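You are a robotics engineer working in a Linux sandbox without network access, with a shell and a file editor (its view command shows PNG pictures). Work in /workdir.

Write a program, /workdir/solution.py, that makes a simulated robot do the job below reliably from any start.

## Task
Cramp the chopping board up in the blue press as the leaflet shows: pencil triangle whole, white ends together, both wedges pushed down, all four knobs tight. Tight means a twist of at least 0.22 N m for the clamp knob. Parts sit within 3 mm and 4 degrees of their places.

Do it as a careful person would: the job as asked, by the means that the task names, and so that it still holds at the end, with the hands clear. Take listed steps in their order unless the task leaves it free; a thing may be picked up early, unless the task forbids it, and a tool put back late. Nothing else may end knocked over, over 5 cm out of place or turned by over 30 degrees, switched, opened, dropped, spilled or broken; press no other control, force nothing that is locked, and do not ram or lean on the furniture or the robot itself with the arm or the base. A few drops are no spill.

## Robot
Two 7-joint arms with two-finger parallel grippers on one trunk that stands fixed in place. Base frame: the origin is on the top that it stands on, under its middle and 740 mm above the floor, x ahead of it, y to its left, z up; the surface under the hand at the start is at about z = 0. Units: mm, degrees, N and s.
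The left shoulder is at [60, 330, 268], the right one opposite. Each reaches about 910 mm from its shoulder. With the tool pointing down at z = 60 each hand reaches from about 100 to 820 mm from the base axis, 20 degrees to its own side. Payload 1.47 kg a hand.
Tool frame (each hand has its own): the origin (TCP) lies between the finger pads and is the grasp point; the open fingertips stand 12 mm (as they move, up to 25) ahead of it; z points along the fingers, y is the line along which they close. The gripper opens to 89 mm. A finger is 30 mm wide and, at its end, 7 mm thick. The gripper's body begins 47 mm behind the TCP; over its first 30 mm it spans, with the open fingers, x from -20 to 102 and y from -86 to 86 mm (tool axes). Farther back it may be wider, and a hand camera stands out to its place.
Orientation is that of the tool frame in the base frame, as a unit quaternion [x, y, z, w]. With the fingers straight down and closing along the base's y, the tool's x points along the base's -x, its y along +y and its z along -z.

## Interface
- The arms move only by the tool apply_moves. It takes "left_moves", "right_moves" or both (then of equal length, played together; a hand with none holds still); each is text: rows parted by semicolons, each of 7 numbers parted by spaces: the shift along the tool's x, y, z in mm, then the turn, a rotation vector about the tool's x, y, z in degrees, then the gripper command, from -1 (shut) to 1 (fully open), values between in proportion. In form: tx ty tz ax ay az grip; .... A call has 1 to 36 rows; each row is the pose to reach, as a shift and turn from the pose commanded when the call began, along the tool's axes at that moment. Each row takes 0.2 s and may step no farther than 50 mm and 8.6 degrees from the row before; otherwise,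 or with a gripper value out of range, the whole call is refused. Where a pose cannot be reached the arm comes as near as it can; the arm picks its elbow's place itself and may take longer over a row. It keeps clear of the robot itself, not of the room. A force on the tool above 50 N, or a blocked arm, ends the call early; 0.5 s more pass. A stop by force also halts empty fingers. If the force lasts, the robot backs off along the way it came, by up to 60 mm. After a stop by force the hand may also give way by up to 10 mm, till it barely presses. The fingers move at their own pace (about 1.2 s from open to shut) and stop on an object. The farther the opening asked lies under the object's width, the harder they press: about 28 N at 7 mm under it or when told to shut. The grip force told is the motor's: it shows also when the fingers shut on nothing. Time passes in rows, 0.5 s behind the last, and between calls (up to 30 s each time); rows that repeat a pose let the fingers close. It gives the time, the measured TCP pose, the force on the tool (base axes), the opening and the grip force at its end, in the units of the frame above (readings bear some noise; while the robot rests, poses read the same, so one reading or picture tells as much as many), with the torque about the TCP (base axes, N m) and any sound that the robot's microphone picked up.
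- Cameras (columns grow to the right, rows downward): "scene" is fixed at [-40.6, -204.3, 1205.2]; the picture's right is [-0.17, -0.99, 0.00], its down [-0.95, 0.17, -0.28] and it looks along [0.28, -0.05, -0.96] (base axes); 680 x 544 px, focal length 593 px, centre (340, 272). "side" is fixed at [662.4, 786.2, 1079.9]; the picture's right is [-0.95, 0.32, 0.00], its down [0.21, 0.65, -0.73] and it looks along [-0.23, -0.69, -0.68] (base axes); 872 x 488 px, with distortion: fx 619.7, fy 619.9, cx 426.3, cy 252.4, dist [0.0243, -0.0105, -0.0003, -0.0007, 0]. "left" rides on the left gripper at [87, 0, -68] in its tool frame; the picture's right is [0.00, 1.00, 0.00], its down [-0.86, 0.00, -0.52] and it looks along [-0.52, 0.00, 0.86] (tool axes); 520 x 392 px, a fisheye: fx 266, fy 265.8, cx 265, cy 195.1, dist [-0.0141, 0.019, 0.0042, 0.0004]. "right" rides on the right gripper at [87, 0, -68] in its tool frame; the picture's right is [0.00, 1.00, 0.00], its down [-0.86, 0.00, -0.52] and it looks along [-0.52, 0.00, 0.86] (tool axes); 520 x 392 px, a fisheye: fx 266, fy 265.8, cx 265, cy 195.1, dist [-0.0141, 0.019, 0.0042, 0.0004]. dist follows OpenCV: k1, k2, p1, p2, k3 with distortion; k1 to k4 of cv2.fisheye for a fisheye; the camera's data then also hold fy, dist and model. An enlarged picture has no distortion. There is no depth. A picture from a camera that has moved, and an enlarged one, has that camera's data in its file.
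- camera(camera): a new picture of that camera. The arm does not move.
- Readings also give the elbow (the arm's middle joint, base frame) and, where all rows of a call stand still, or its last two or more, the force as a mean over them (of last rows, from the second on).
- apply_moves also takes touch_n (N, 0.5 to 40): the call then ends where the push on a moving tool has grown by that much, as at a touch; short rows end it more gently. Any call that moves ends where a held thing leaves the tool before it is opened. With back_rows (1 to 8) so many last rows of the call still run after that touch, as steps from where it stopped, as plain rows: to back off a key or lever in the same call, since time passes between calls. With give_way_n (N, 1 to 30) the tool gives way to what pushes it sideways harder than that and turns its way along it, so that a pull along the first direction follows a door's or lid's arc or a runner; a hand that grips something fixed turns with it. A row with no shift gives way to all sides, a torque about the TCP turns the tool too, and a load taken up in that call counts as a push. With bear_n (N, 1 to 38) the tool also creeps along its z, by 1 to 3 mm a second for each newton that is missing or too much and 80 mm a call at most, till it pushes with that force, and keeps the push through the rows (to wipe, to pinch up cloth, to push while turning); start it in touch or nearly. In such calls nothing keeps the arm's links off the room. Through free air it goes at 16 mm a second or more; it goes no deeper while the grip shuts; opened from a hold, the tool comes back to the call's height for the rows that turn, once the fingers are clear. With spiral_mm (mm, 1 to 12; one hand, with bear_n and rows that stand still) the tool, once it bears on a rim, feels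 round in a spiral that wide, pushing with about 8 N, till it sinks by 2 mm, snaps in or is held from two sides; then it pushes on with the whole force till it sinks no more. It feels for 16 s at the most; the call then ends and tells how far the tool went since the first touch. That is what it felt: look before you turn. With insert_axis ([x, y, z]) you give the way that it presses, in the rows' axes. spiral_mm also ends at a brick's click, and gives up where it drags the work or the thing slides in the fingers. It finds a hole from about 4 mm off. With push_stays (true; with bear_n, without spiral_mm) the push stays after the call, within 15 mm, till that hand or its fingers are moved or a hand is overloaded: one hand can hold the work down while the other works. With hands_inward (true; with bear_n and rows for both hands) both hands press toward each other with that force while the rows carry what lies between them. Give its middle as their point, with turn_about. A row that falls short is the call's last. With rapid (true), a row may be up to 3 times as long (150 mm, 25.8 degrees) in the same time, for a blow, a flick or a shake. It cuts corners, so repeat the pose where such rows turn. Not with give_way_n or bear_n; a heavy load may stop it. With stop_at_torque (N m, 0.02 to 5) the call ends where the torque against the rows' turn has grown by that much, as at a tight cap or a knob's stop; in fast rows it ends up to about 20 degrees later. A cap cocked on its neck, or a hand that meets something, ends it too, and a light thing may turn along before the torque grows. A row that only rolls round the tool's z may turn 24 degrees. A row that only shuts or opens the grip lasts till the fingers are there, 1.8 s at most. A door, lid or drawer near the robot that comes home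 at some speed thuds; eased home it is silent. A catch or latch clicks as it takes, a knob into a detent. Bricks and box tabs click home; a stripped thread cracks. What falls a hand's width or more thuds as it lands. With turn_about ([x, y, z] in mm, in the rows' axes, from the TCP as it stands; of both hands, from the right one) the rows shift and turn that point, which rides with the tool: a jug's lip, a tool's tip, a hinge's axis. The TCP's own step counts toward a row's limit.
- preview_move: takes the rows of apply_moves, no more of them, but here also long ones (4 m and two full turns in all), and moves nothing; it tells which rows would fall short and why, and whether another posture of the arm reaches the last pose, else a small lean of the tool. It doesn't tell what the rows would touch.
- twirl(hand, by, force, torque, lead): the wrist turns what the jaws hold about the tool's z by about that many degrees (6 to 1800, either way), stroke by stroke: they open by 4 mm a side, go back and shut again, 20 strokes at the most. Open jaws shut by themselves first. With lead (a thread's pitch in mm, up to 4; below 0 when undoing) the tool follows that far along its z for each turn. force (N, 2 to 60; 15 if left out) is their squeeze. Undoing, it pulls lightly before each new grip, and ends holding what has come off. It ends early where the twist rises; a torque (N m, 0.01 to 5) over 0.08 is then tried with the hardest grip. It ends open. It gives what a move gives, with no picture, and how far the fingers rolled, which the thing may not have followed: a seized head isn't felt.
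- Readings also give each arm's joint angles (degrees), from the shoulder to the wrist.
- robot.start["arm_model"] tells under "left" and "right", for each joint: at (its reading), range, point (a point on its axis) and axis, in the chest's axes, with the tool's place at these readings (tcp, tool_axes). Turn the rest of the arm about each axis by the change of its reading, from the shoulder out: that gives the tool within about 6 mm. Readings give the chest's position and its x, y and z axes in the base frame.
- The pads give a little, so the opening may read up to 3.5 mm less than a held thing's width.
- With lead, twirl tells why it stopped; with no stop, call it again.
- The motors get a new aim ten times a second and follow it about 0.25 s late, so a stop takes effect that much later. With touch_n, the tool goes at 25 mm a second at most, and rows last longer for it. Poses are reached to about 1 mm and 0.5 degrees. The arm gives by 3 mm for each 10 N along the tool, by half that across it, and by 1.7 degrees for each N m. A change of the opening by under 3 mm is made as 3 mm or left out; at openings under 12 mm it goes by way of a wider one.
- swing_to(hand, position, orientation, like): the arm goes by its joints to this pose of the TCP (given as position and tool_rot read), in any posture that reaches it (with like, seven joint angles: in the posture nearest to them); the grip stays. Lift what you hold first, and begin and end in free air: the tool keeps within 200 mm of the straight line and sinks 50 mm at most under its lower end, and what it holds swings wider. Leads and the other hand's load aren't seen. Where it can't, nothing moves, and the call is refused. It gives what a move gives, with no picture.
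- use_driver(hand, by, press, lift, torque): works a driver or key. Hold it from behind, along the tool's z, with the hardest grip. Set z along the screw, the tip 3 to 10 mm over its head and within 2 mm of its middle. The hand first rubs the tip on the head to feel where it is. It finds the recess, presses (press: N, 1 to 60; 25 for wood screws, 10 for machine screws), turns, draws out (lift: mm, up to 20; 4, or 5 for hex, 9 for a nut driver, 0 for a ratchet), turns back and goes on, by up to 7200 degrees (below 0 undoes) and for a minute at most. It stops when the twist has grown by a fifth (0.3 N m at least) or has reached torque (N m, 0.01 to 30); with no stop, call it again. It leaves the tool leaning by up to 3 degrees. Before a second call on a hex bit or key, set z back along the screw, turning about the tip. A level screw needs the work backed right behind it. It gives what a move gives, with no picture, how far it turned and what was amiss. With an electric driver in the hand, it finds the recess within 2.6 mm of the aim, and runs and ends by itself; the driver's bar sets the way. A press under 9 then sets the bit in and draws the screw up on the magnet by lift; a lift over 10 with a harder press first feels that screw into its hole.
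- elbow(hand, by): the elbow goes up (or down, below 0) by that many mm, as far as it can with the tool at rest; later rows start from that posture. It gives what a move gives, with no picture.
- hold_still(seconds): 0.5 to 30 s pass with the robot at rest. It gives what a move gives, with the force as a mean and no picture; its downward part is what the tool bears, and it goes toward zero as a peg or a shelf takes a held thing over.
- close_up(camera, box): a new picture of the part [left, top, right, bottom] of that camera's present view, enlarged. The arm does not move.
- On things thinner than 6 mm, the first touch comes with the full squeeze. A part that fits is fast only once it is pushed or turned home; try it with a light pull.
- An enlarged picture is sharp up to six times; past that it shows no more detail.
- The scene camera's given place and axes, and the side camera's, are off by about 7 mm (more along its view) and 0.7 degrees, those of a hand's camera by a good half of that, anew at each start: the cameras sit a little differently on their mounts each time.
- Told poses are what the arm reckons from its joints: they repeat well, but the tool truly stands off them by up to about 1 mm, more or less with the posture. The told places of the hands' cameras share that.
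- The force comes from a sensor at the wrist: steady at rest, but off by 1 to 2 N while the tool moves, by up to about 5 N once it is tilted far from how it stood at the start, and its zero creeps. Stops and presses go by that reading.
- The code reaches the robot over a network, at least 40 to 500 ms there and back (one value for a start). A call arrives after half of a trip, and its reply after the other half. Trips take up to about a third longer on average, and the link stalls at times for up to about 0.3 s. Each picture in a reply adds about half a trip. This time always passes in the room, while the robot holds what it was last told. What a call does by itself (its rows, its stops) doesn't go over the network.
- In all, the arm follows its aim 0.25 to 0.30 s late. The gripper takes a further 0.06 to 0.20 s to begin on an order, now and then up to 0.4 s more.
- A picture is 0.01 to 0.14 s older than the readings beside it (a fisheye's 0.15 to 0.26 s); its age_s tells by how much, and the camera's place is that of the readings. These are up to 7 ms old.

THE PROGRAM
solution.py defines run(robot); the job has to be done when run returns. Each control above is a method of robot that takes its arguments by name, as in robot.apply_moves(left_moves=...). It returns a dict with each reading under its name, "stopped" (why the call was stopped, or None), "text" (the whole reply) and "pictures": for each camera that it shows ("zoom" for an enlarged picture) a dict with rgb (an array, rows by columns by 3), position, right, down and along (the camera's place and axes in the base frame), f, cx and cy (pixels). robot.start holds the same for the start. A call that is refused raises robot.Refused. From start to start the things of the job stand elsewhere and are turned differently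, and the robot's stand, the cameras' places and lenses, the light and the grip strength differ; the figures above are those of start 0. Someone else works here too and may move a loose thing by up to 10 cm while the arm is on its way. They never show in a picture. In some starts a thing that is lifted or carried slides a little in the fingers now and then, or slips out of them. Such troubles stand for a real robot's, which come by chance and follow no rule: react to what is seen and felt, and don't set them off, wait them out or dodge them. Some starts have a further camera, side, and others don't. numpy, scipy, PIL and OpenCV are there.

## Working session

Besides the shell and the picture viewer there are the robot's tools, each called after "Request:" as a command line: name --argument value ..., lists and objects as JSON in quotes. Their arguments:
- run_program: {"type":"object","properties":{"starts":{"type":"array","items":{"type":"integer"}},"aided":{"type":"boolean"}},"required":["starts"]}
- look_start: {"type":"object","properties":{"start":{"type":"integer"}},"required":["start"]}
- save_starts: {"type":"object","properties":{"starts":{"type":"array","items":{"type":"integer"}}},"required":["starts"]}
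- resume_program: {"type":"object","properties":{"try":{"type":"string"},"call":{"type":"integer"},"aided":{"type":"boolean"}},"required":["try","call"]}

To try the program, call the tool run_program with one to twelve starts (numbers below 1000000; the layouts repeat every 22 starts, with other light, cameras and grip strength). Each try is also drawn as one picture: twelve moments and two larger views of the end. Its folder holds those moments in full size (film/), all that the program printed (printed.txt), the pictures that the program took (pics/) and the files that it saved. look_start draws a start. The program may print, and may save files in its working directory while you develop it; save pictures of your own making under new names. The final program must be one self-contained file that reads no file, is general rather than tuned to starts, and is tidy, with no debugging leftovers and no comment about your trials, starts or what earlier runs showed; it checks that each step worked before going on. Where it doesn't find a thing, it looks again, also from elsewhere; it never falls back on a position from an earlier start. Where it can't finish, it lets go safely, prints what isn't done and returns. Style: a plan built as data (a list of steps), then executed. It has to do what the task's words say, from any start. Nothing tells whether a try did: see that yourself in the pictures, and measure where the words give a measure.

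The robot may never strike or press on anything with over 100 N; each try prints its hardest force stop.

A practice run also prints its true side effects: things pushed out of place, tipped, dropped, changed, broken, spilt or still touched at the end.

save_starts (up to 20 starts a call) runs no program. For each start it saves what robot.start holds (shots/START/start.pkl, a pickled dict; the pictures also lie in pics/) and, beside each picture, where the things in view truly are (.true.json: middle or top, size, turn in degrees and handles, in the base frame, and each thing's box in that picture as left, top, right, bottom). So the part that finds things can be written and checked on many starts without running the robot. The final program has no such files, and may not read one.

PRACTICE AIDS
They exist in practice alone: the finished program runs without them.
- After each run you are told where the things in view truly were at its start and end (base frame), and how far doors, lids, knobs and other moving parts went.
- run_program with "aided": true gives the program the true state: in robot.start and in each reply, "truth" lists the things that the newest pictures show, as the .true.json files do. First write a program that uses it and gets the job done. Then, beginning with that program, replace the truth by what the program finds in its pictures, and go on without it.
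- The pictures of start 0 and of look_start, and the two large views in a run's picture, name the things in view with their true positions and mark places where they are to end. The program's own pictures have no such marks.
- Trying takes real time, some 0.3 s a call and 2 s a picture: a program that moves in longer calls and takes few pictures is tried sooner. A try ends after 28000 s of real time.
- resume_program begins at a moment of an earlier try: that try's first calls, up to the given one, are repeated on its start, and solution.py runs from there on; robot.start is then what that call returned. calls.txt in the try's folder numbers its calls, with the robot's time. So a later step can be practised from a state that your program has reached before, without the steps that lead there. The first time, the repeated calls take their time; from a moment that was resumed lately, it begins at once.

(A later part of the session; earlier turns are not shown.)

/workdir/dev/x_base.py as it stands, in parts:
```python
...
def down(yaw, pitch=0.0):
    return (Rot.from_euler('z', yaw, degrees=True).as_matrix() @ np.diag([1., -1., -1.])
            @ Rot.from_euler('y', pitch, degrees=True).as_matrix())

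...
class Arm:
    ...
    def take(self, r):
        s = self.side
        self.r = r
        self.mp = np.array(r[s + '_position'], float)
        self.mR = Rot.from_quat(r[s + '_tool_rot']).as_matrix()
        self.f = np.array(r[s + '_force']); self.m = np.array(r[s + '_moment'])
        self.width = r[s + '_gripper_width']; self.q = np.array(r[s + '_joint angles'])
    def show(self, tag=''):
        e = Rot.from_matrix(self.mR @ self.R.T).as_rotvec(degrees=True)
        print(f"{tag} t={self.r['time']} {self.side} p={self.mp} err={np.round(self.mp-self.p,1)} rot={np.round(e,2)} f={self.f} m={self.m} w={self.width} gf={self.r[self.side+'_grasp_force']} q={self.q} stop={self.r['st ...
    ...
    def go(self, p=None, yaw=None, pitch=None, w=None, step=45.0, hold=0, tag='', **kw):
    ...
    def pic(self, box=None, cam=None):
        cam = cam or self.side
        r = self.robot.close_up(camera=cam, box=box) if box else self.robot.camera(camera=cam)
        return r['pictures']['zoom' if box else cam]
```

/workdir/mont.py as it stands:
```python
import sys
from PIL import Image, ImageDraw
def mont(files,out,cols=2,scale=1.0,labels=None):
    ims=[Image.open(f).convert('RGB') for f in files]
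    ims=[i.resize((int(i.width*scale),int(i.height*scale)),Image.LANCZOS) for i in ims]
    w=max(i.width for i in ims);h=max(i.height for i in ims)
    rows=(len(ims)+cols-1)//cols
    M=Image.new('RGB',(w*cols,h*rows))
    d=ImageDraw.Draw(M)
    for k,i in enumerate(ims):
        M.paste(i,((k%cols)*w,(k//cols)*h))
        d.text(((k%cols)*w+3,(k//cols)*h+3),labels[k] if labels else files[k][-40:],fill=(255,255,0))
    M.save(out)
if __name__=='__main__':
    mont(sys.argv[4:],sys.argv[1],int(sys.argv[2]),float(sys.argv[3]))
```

```bash
cd /workdir; cat >> dev/x_base.py <<'EOF'

def project(d, P):
    q = (np.asarray(P, float) - d['position']) @ np.array([d['right'], d['down'], d['along']]).T
    if d.get('model') == 'fisheye':
        r = np.hypot(q[..., 0], q[..., 1]) + 1e-9; t = np.arctan2(r, q[..., 2]); t2 = t * t; k = d['dist']
        xy = q[..., :2] * (t * (1 + t2 * (k[0] + t2 * (k[1] + t2 * (k[2] + t2 * k[3])))) / r)[..., None]
    else:
        xy = q[..., :2] / q[..., 2:]
    return xy * d['f'] + [d['cx'], d['cy']]
def zoom_at(A, P, half, cam=None):
    cam = cam or A.side
    d = dict(A.robot.start['pictures'][cam])
    if cam == A.side:
        d.update(position=A.mp + A.mR @ [87, 0, -68], right=A.mR @ [0, 1, 0], down=A.mR @ [-.856, 0, -.517], along=A.mR @ [-.517, 0, .856])
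    u, v = project(d, P); h = half * d['f'] / np.linalg.norm(np.array(P) - d['position'])
    return A.pic([float(u - h), float(v - h), float(u + h), float(v + h)], cam)
EOF
cat > dev/e3.py <<'EOF'
def touch(A,x,y,z0,z1,w,tag):
    A.go([x,y,z0],w=w,hold=5)
    A.go([x,y,z1],step=2,touch_n=2,tag='TOUCH '+tag)
    r=A.robot.hold_still(seconds=0.5);A.take(r);A.show('REST '+tag)
    A.go([x,y,z0],tag='up')
def run(robot):
    L, R = Arm(robot, 'left'), Arm(robot, 'right')
    R.go([250,-600,280], yaw=-90)
    L.go([430,-230,260], yaw=-180,pitch=0,hold=3)
    L.pic()
    zoom_at(L,[585,-330,45],95)
    zoom_at(L,[585,-375,45],45)
    zoom_at(L,[600,-150,45],95)
    zoom_at(L,[630,-200,125],60)
    L.go([400,100,280])
    R.go([300,-270,150],0,0)
    for w in (89,70,55,45,35,28,18,10,0):
        touch(R,265,-270,45,15,w,'plate w%d'%w)
    R.go([300,-270,150],0,0)
    R.go([300,-200,100],90,0)
    L.go([300,60,190],90,-35)
    for w in (89,50,25,0):
        R.go(w=w,hold=6); R.pic(); zoom_at(L,[300,-200,140],110)
    R.go(yaw=0)
    for w in (89,50,25,0):
        R.go(w=w,hold=6); zoom_at(L,[330,-200,160],130)
    L.go([300,160,250],90,0)
    R.go([300,-270,150],0,0)
    for d in [(1,0,0),(1,0,0),(1,0,0),(-.5,0,0),(-.5,0,0),(-.5,0,0),(-.5,0,0),(0,.5,0),(0,.5,0),(0,.5,0),(0,-.3,0),(0,-.3,0),(0,-.3,0),(0,-.3,0),(0,0,-1),(0,0,-1),(0,0,1),(0,0,0),(0,0,0)]:
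        R.go(R.p+d,tag='SMALL %s'%(d,))
    for d in (.3,.3,.3,-.2,-.2,-.2,-.2):
        R.go(yaw=R.yaw+d,tag='SMALL %s'%d)
    print('\n'*3000)
EOF
cat dev/x_base.py dev/e3.py > solution.py
```

```text
(no output)
```

Request:
run_program --starts '[0]'

```text
start 0: the program ran to its end; ended at 130 s after 98 calls; force stops 0; side effects: none; picture: runs/006_start0/film.png
truly, at the start (base frame, mm): marked stave middle [238.0, -575.0, 10.0], turned 104.0 degrees; marked stave middle [241.0, -19.0, 10.0], turned 86.0 degrees; marked stave middle [214.0, -490.0, 10.0], turned -94.0 degrees; marked stave middle [247.0, 131.0, 10.0], turned -90.0 degrees; marked stave middle [265.0, -664.0, 10.0], turned 93.0 degrees; marked stave middle [259.0, 49.0, 10.0], turned -91.0 degrees; green packing strip middle [437.0, -165.0, 9.0], turned -19.0 degrees; clamping bar middle [297.0, 191.0, 11.0], turned -2.0 degrees; red wedge middle [589.0, 13.0, 30.0], turned 21.0 degrees; green packing strip middle [441.0, -428.0, 9.0], turned 19.0 degrees; clamping bar middle [485.0, -821.0, 11.0], turned -174.0 degrees; red wedge middle [327.0, 264.0, 30.0], turned -160.0 degrees; clamp knob middle [425.0, -747.0, 15.0], turned 9.0 degrees; clamp knob middle [531.0, -565.0, 15.0], turned 93.0 degrees; clamp knob middle [556.0, -679.0, 15.0], turned -150.0 degrees; clamp knob middle [426.0, 126.0, 15.0], turned -119.0 degrees
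truly, at the end (base frame, mm): marked stave middle [238.0, -575.0, 10.0], turned 104.0 degrees; marked stave middle [241.0, -19.0, 10.0], turned 86.0 degrees; marked stave middle [214.0, -490.0, 10.0], turned -94.0 degrees; marked stave middle [247.0, 131.0, 10.0], turned -90.0 degrees; marked stave middle [265.0, -664.0, 10.0], turned 93.0 degrees; marked stave middle [259.0, 49.0, 10.0], turned -91.0 degrees; green packing strip middle [437.0, -165.0, 9.0], turned -19.0 degrees; clamping bar middle [297.0, 191.0, 11.0], turned -2.0 degrees; red wedge middle [589.0, 13.0, 30.0], turned 21.0 degrees; green packing strip middle [441.0, -428.0, 9.0], turned 19.0 degrees; clamping bar middle [485.0, -821.0, 11.0], turned -174.0 degrees; red wedge middle [327.0, 264.0, 30.0], turned -160.0 degrees; clamp knob middle [425.0, -747.0, 15.0], turned 9.0 degrees; clamp knob middle [531.0, -565.0, 15.0], turned 93.0 degrees; clamp knob middle [556.0, -679.0, 15.0], turned -150.0 degrees; clamp knob middle [426.0, 126.0, 15.0], turned -119.0 degrees
```

```bash
cd /workdir; d=$(ls -d runs/*/ | tail -1); echo $d; grep -E "^(REST)" $d/printed.txt | sed -e 's/err=[^]]*]//;s/rot=[^]]*]//; s/ m=[^]]*]//; s/q=[^]]*]//; s/stop.*//; s/right//; s/gf=[0-9.]*//'; grep SMALL $d/printed.txt | sed -e 's/ f=.*//; s/t=.*right//';  ls $d/pics | grep png | xargs; python3 mont.py v/a.png 2 1.5 $(ls $d/pics/*zoom.png | head -4);  python3 mont.py v/b.png 4 1 $(ls $d/pics/*zoom.png | tail -8)
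```

```text
runs/006_start0/
REST plate w89 t=18.6  p=[ 265.3 -269.6   24.5]   f=[0.  0.3 0.6] w=89.0   
REST plate w70 t=25.1  p=[ 265.1 -270.4   30.8]   f=[0.  0.5 1.2] w=70.1   
REST plate w55 t=31.3  p=[ 264.9 -269.6   34.1]   f=[-0.3  0.5  0.8] w=54.7   
REST plate w45 t=37.2  p=[ 265.  -270.2   35.8]   f=[0.  0.3 0.2] w=44.8   
REST plate w35 t=42.9  p=[ 264.7 -270.2   36.7]   f=[-0.1  0.5  0.8] w=34.9   
REST plate w28 t=48.5  p=[ 265.3 -270.2   37.2]   f=[-0.1  0.1  0.6] w=28.2   
REST plate w18 t=54.3  p=[ 264.7 -269.3   37.4]   f=[-0.6  0.   0.4] w=17.9   
REST plate w10 t=60.0  p=[ 264.7 -269.9   37.1]   f=[-0.4  0.2  0.2] w=9.9  q=[-6.000e-01 -2.920e+01  2.710e+01  1.793e+02  2.680e+01  2.970e+01
REST plate w0 t=65.7  p=[ 265.  -269.9   36.5]   f=[-0.8 -0.3  0.8] w=0.0  q=[-6.000e-01 -2.880e+01  2.700e+01  1.793e+02  2.670e+01  2.940e+01
SMALL (1, 0, 0)  p=[ 301.6 -270.5  149.5] err=[ 0.6 -0.5 -0.5] rot=[0.11 0.23 0.11]
SMALL (1, 0, 0)  p=[ 302.9 -270.8  150. ] err=[ 0.9 -0.8  0. ] rot=[0.11 0.23 0.11]
SMALL (1, 0, 0)  p=[ 304.1 -270.9  149.8] err=[ 1.1 -0.9 -0.2] rot=[0.11 0.23 0.11]
SMALL (-0.5, 0, 0)  p=[ 304.  -270.9  149.7] err=[ 1.5 -0.9 -0.3] rot=[0.11 0.23 0.11]
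SMALL (-0.5, 0, 0)  p=[ 302.6 -270.6  149.2] err=[ 0.6 -0.6 -0.8] rot=[0.11 0.23 0.11]
SMALL (-0.5, 0, 0)  p=[ 302.7 -270.6  149.3] err=[ 1.2 -0.6 -0.7] rot=[0.11 0.23 0.11]
SMALL (-0.5, 0, 0)  p=[ 301.7 -270.5  149.4] err=[ 0.7 -0.5 -0.6] rot=[0.11 0.23 0.11]
SMALL (0, 0.5, 0)  p=[ 301.8 -270.5  149.5] err=[ 0.8 -1.  -0.5] rot=[0.11 0.23 0.11]
SMALL (0, 0.5, 0)  p=[ 302.  -269.5  149.4] err=[ 1.  -0.5 -0.6] rot=[0.11 0.23 0.11]
SMALL (0, 0.5, 0)  p=[ 302.  -269.6  149.4] err=[ 1.  -1.1 -0.6] rot=[0.11 0.23 0.11]
SMALL (0, -0.3, 0)  p=[ 302.  -269.6  149.4] err=[ 1.  -0.8 -0.6] rot=[0.11 0.23 0.11]
SMALL (0, -0.3, 0)  p=[ 302.  -269.6  149.4] err=[ 1.  -0.5 -0.6] rot=[0.11 0.23 0.11]
SMALL (0, -0.3, 0)  p=[ 302.  -269.6  149.4] err=[ 1.  -0.2 -0.6] rot=[0.11 0.23 0.11]
SMALL (0, -0.3, 0)  p=[ 302.  -269.6  149.4] err=[ 1.   0.1 -0.6] rot=[0.11 0.23 0.11]
SMALL (0, 0, -1)  p=[ 302.  -269.6  149.4] err=[1.  0.1 0.4] rot=[0.11 0.23 0.11]
SMALL (0, 0, -1)  p=[ 301.5 -270.7  148.2] err=[ 0.5 -1.   0.2] rot=[0.11 0.23 0.11]
SMALL (0, 0, 1)  p=[ 301.5 -270.7  148.3] err=[ 0.5 -1.  -0.7] rot=[0.11 0.23 0.11]
SMALL (0, 0, 0)  p=[ 301.5 -270.7  148.3] err=[ 0.5 -1.  -0.7] rot=[0.11 0.23 0.11]
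SMALL (0, 0, 0)  p=[ 301.5 -270.7  148.3] err=[ 0.5 -1.  -0.7] rot=[0.11 0.23 0.11]
SMALL 0.3  p=[ 301.5 -270.7  148.3] err=[ 0.5 -1.  -0.7] rot=[ 0.11  0.23 -0.19]
SMALL 0.3  p=[ 301.7 -270.5  149.3] err=[ 0.7 -0.8  0.3] rot=[ 0.11  0.23 -0.03]
SMALL 0.3  p=[ 301.7 -270.5  149.2] err=[ 0.7 -0.8  0.2] rot=[ 0.11  0.23 -0.33]
SMALL -0.2  p=[ 301.7 -270.5  149.2] err=[ 0.7 -0.8  0.2] rot=[ 0.11  0.23 -0.13]
SMALL -0.2  p=[ 301.7 -270.5  149.2] err=[ 0.7 -0.8  0.2] rot=[0.11 0.23 0.07]
SMALL -0.2  p=[ 301.7 -270.5  149.2] err=[ 0.7 -0.8  0.2] rot=[0.11 0.23 0.27]
SMALL -0.2  p=[ 301.7 -270.5  149.2] err=[ 0.7 -0.8  0.2] rot=[0.11 0.23 0.01]
000_left.png 000_right.png 000_scene.png 000_side.png 004_left.png 005_zoom.png 006_zoom.png 007_zoom.png 008_zoom.png 064_right.png 065_zoom.png 068_right.png 069_zoom.png 071_right.png 072_zoom.png 075_right.png 076_zoom.png 080_zoom.png 082_zoom.png 085_zoom.png 087_zoom.png
```

View /workdir/v/a.png

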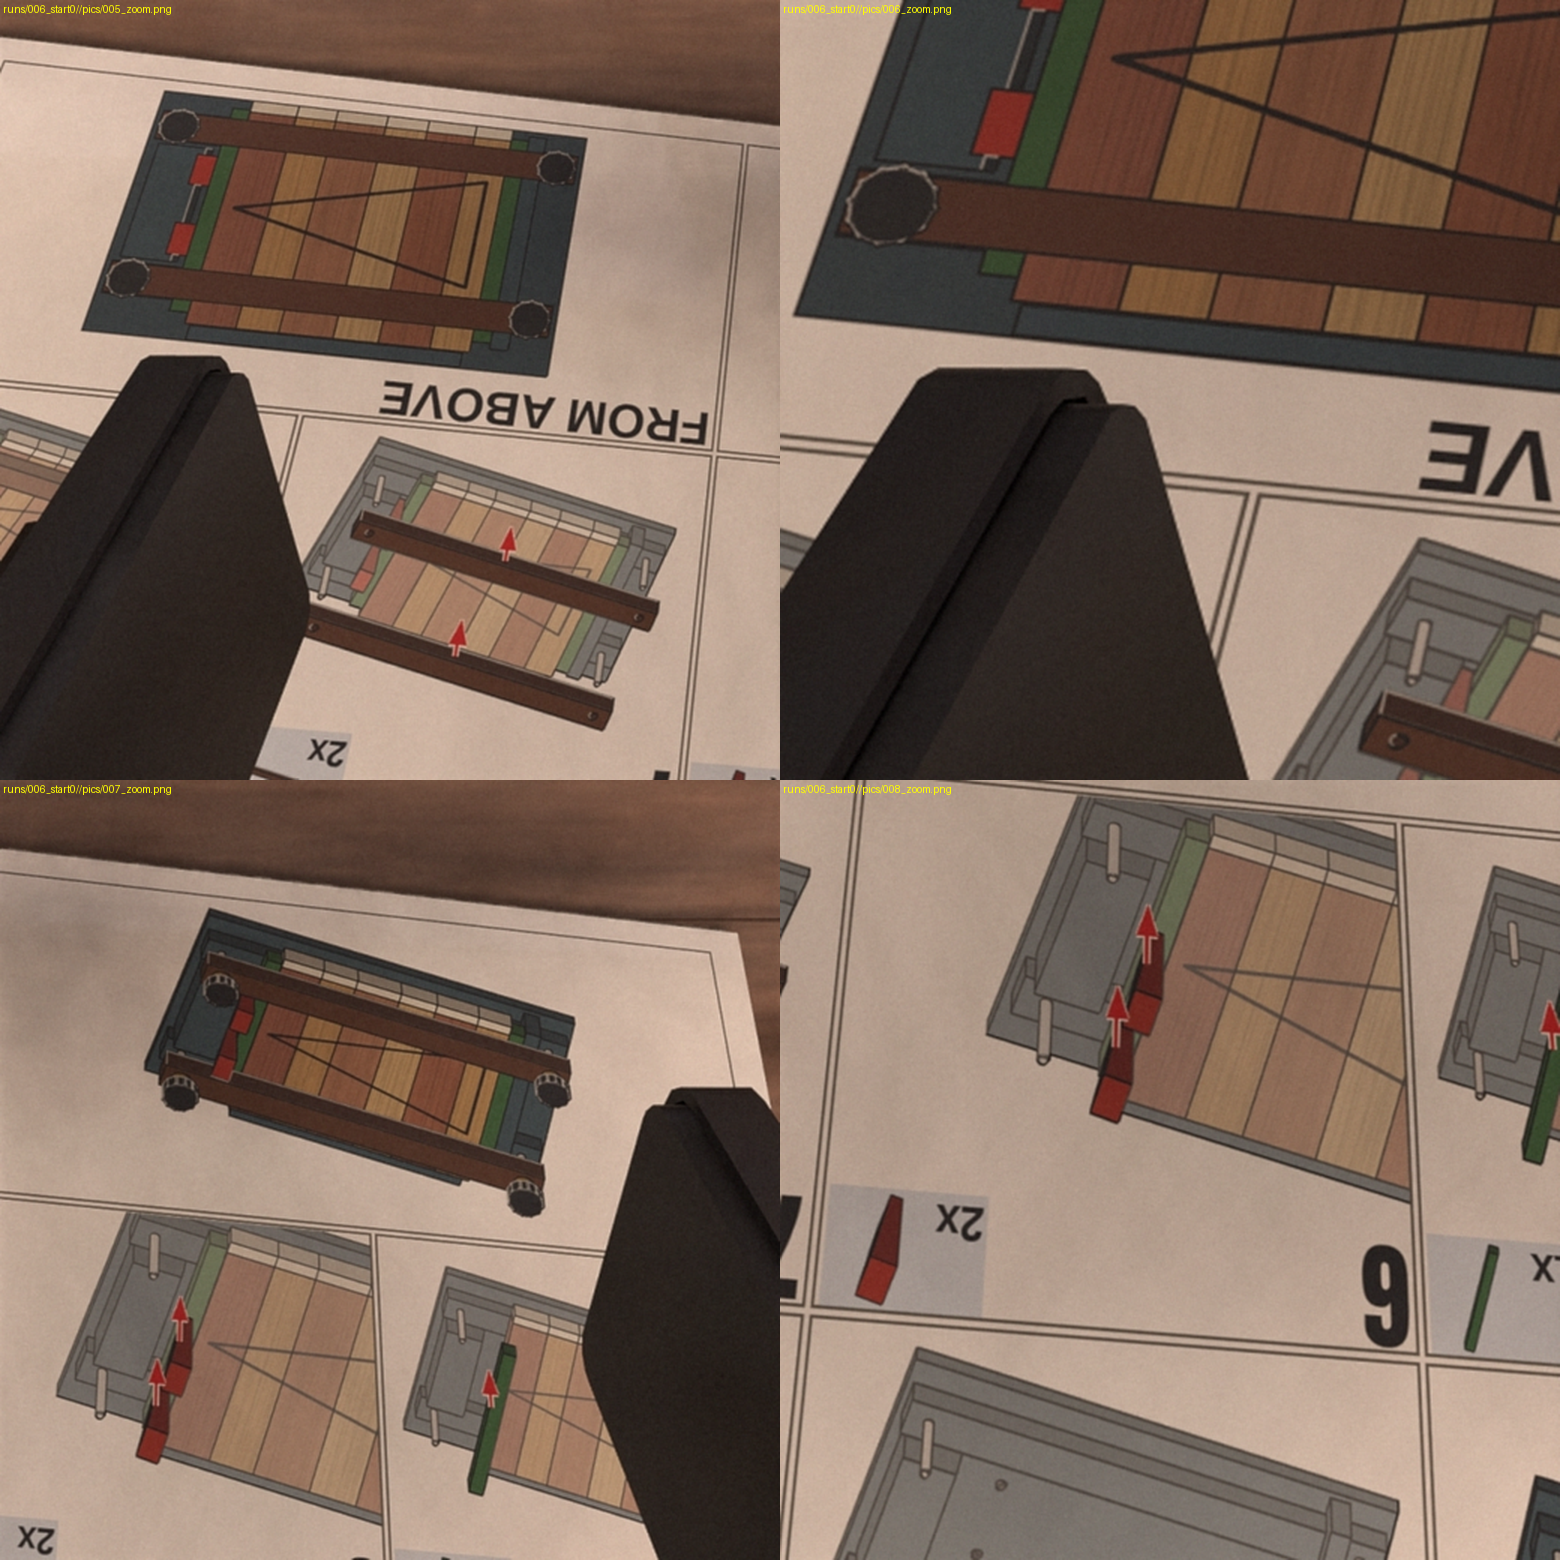

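View /workdir/v/b.png

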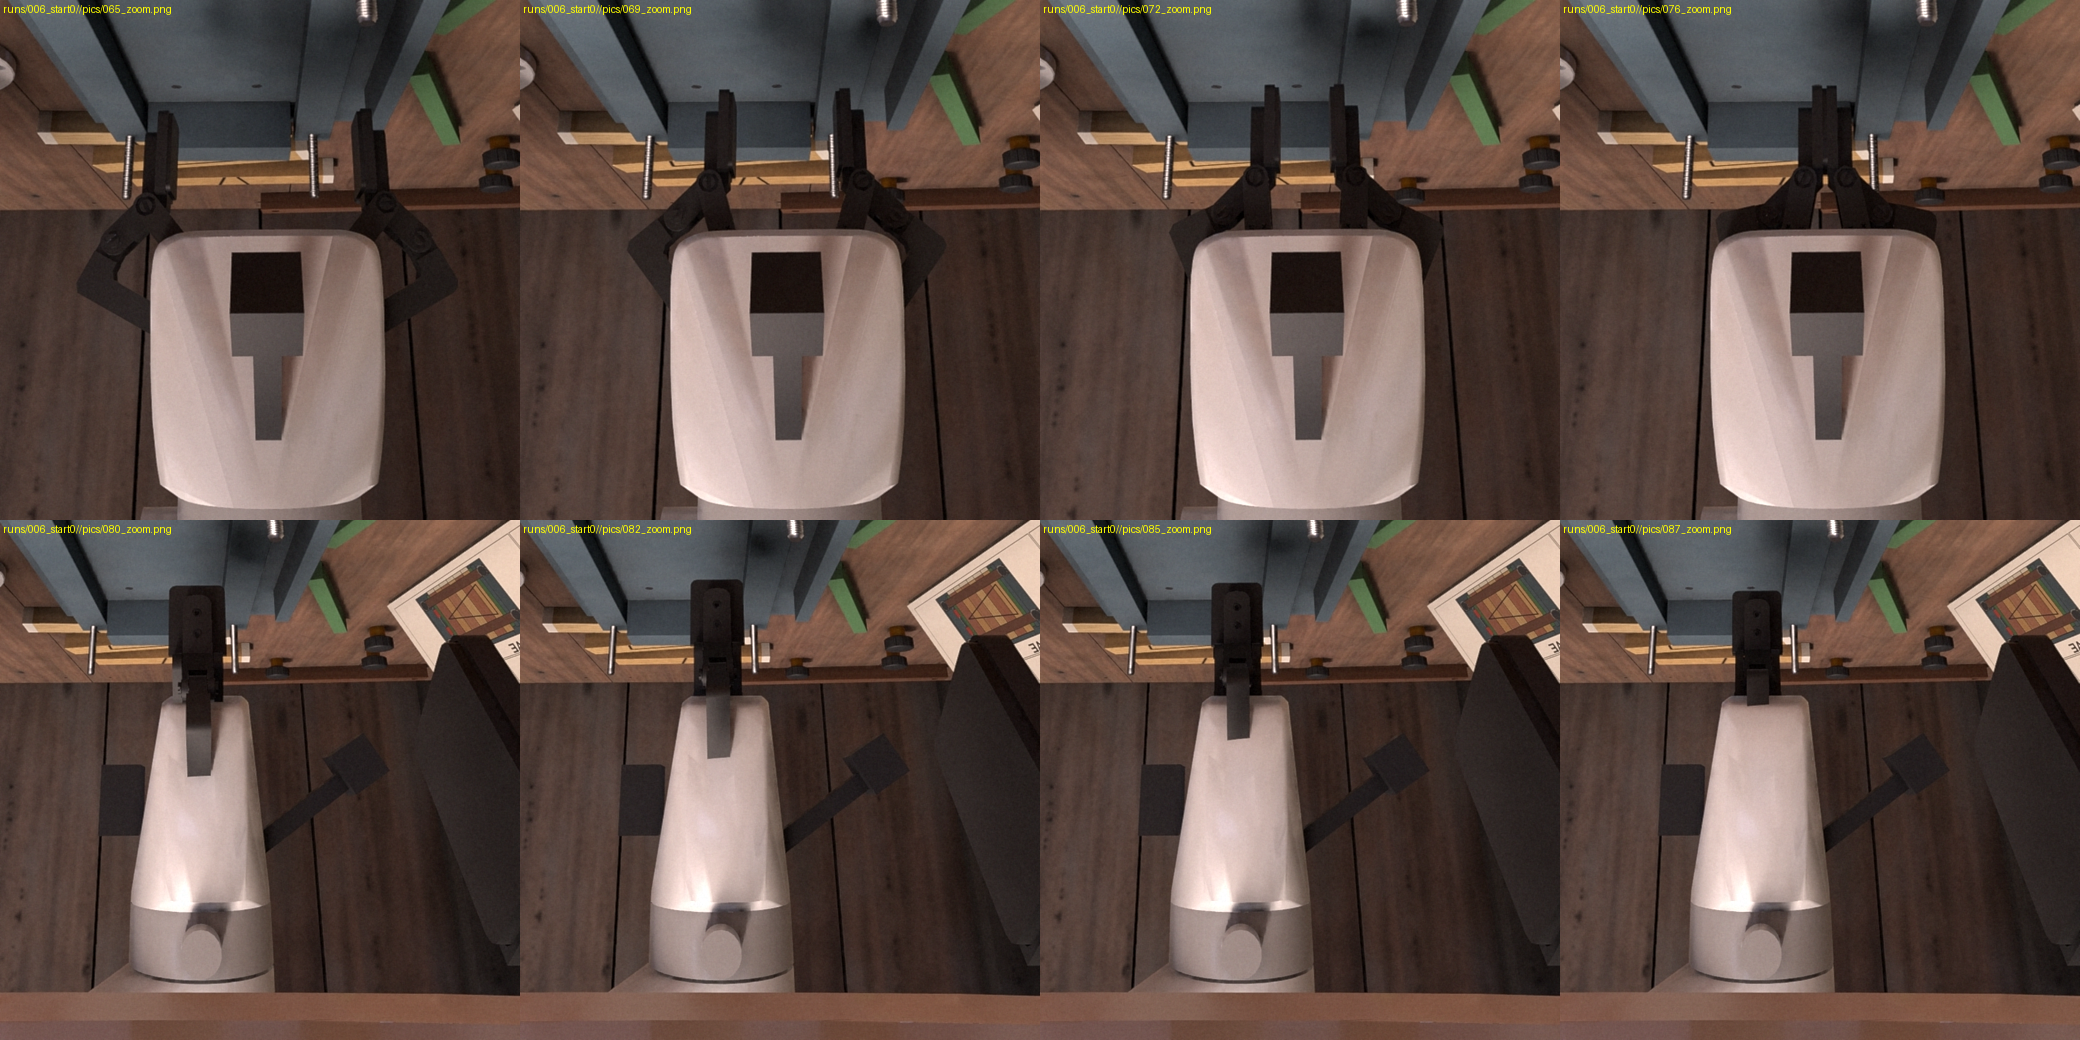

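```bash
cd /workdir
python3 - <<'EOF'
import cv2,numpy as np
from PIL import Image
im=np.array(Image.open('runs/006_start0/pics/005_zoom.png').convert('RGB'))
src=np.float32([(165,91),(587,138),(548,377),(82,330)])/1.5-.5
S=4
f=lambda u,v:((u+210)*S,(135-v)*S)
dst=np.float32([f(195.4,-110.4),f(-195.4,-110.4),f(-195.4,125.4),f(195.4,125.4)])
H=cv2.getPerspectiveTransform(src,dst)
o=cv2.warpPerspective(im,H,(420*S,260*S),flags=cv2.INTER_CUBIC)
o=np.uint8(255*(o/255)**.7)
for u in range(-200,201,10):
    x=int(f(u,0)[0]);cv2.line(o,(x,0),(x,12 if u%50 else 25),(0,0,255));cv2.line(o,(x,int(f(0,0)[1])-4),(x,int(f(0,0)[1])+4),(0,255,255))
    if u%50==0: cv2.putText(o,str(u),(x,36),0,.5,(0,0,255))
for v in range(-120,131,10):
    y=int(f(0,v)[1]);cv2.line(o,(0,y),(12,y),(0,0,255));cv2.line(o,(int(f(155,0)[0])-4,y),(int(f(155,0)[0])+4,y),(0,255,255))
    if v%20==0: cv2.putText(o,str(v),(14,y+4),0,.5,(0,0,255))
Image.fromarray(o).save('v/a.png')
r=o.astype(int);m=(r[...,0]-r[...,1]>85)&(r[...,0]>150)
n,l,st,c=cv2.connectedComponentsWithStats(np.uint8(m))
for s in st[1:]:
    if s[4]>2000: print('wedge u',s[0]/S-210,(s[0]+s[2])/S-210,'v',135-s[1]/S,135-(s[1]+s[3])/S)
g=o.mean(2)
from scipy.signal import find_peaks
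for v in(97,-95,50,0):
    p=g[int(f(0,v)[1])-6:int(f(0,v)[1])+6].mean(0);k,_=find_peaks(-p,prominence=8);print(v,k/S-210)
for u in (-134,-109,-70,-29,13,54,93,122):
    p=g[:,int(f(u,0)[0])-3:int(f(u,0)[0])+4].mean(1);k,_=find_peaks(-p,prominence=10);print(u,135-k/S)
EOF
```

```text
97 [-193.5  -158.   -142.   -126.25 -116.5  -103.5   -91.5   -68.75  -48.
  -42.5   -37.    -21.75  -16.     -9.5     0.25   21.75   36.25   72.5
   92.5   114.75  130.75  194.5 ]
-95 [-194.5  -158.5  -142.5  -126.75 -105.75  -91.75  -72.    -66.5   -48.5
  -40.    -30.25  -17.25   -9.75    2.     36.     41.25   55.5    67.5
   72.5   114.75  130.5   194.  ]
50 [-194.   -158.   -142.   -126.25 -117.25 -111.   -103.    -91.75  -48.25
  -31.     -9.5    -2.75   36.25   53.75   72.5    85.25  115.    131.
  145.    185.25  194.25]
0 [-206.   -204.5  -200.   -193.5  -185.   -176.   -163.   -158.   -142.25
 -130.25 -126.5  -111.25 -109.75  -91.5   -86.75  -77.    -67.    -59.75
  -48.25  -40.25  -39.25  -20.5   -19.75  -10.25   -9.75   -0.75    0.25
   14.     23.5    36.25   40.25   54.     60.25   72.5    89.75   98.75
  100.25  115.    129.75  130.75  136.75  140.25  145.25  152.    158.75
  168.75  178.    185.25  194.25  200.  ]
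-134 [ 101.     89.5    61.75  -61.    -88.75 -100.25 -122.5 ]
-109 [ 124.75  111.75   88.5    62.5    51.25  -51.75  -62.    -88.25  -97.75
 -109.75 -122.5 ]
-70 [ 124.5   111.25   88.75   62.25   42.    -14.25  -42.5   -61.75  -88.5
  -97.25 -109.75 -122.75]
-29 [ 124.5   111.5    88.75   62.5    31.75  -32.5   -61.75  -88.    -97.75
 -109.75 -122.5 ]
13 [ 124.75  111.5    89.     62.     21.5   -22.5   -62.    -88.5   -97.25
 -110.   -122.75]
54 [ 128.5   127.5   126.    124.75  111.5    88.25   62.     11.5   -12.25
  -62.    -88.5   -97.75 -110.   -122.75]
93 [ 124.25  111.25   88.75   62.25    2.     -3.    -61.75  -88.5   -97.5
 -110.25 -122.75]
122 [ 124.5   100.75   89.25   61.75  -61.5   -89.25 -100.5  -108.75 -116.75
 -122.75]
```

View /workdir/v/a.png

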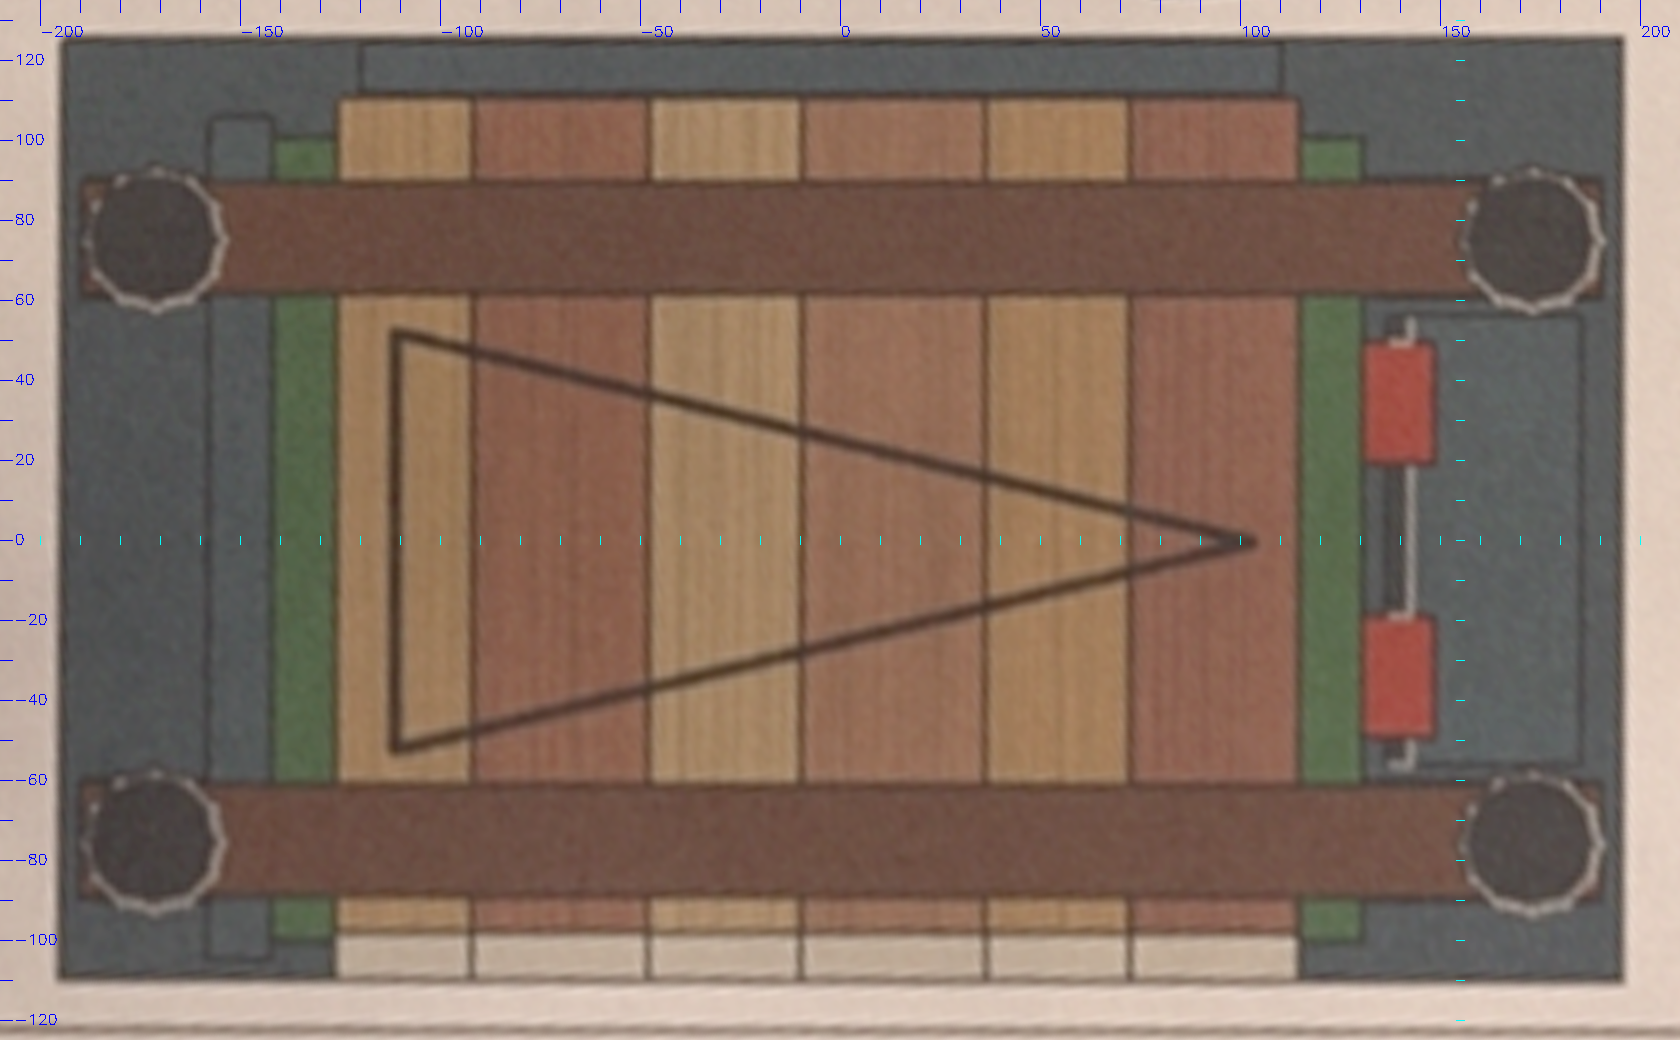

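```bash
cd /workdir
cat > dev/e4.py <<'EOF'
def cam_at(A,c,yaw,pitch):
    A.go(np.array(c)-down(yaw,pitch)@[87,0,-68],yaw,pitch,hold=3)
    return A.pic()
def run(robot):
    L, R = Arm(robot, 'left'), Arm(robot, 'right')
    L.go([380,200,330])
    R.go([330,-620,330],-90)
    for y in(-730,-480,-230): cam_at(R,[400,y,430],0,25)
    for p,yaw,pitch in [([280,-270,200],0,10),([320,-170,150],90,0),([320,-370,150],-90,0)]:
        R.go(p,yaw,pitch,hold=3);R.pic()
    R.go([300,-620,300],-60,0)
    L.go([380,200,330],-90)
    for y in(260,20): cam_at(L,[400,y,430],0,25)
    for p,yaw,pitch in [([250,-200,170],0,0),([270,-280,150],-90,0),([310,-200,170],-180,0)]:
        L.go(p,yaw,pitch,hold=3);L.pic()
    print('\n'*3000)
EOF
cat dev/x_base.py dev/e4.py > solution.py
```

```text
(no output)
```

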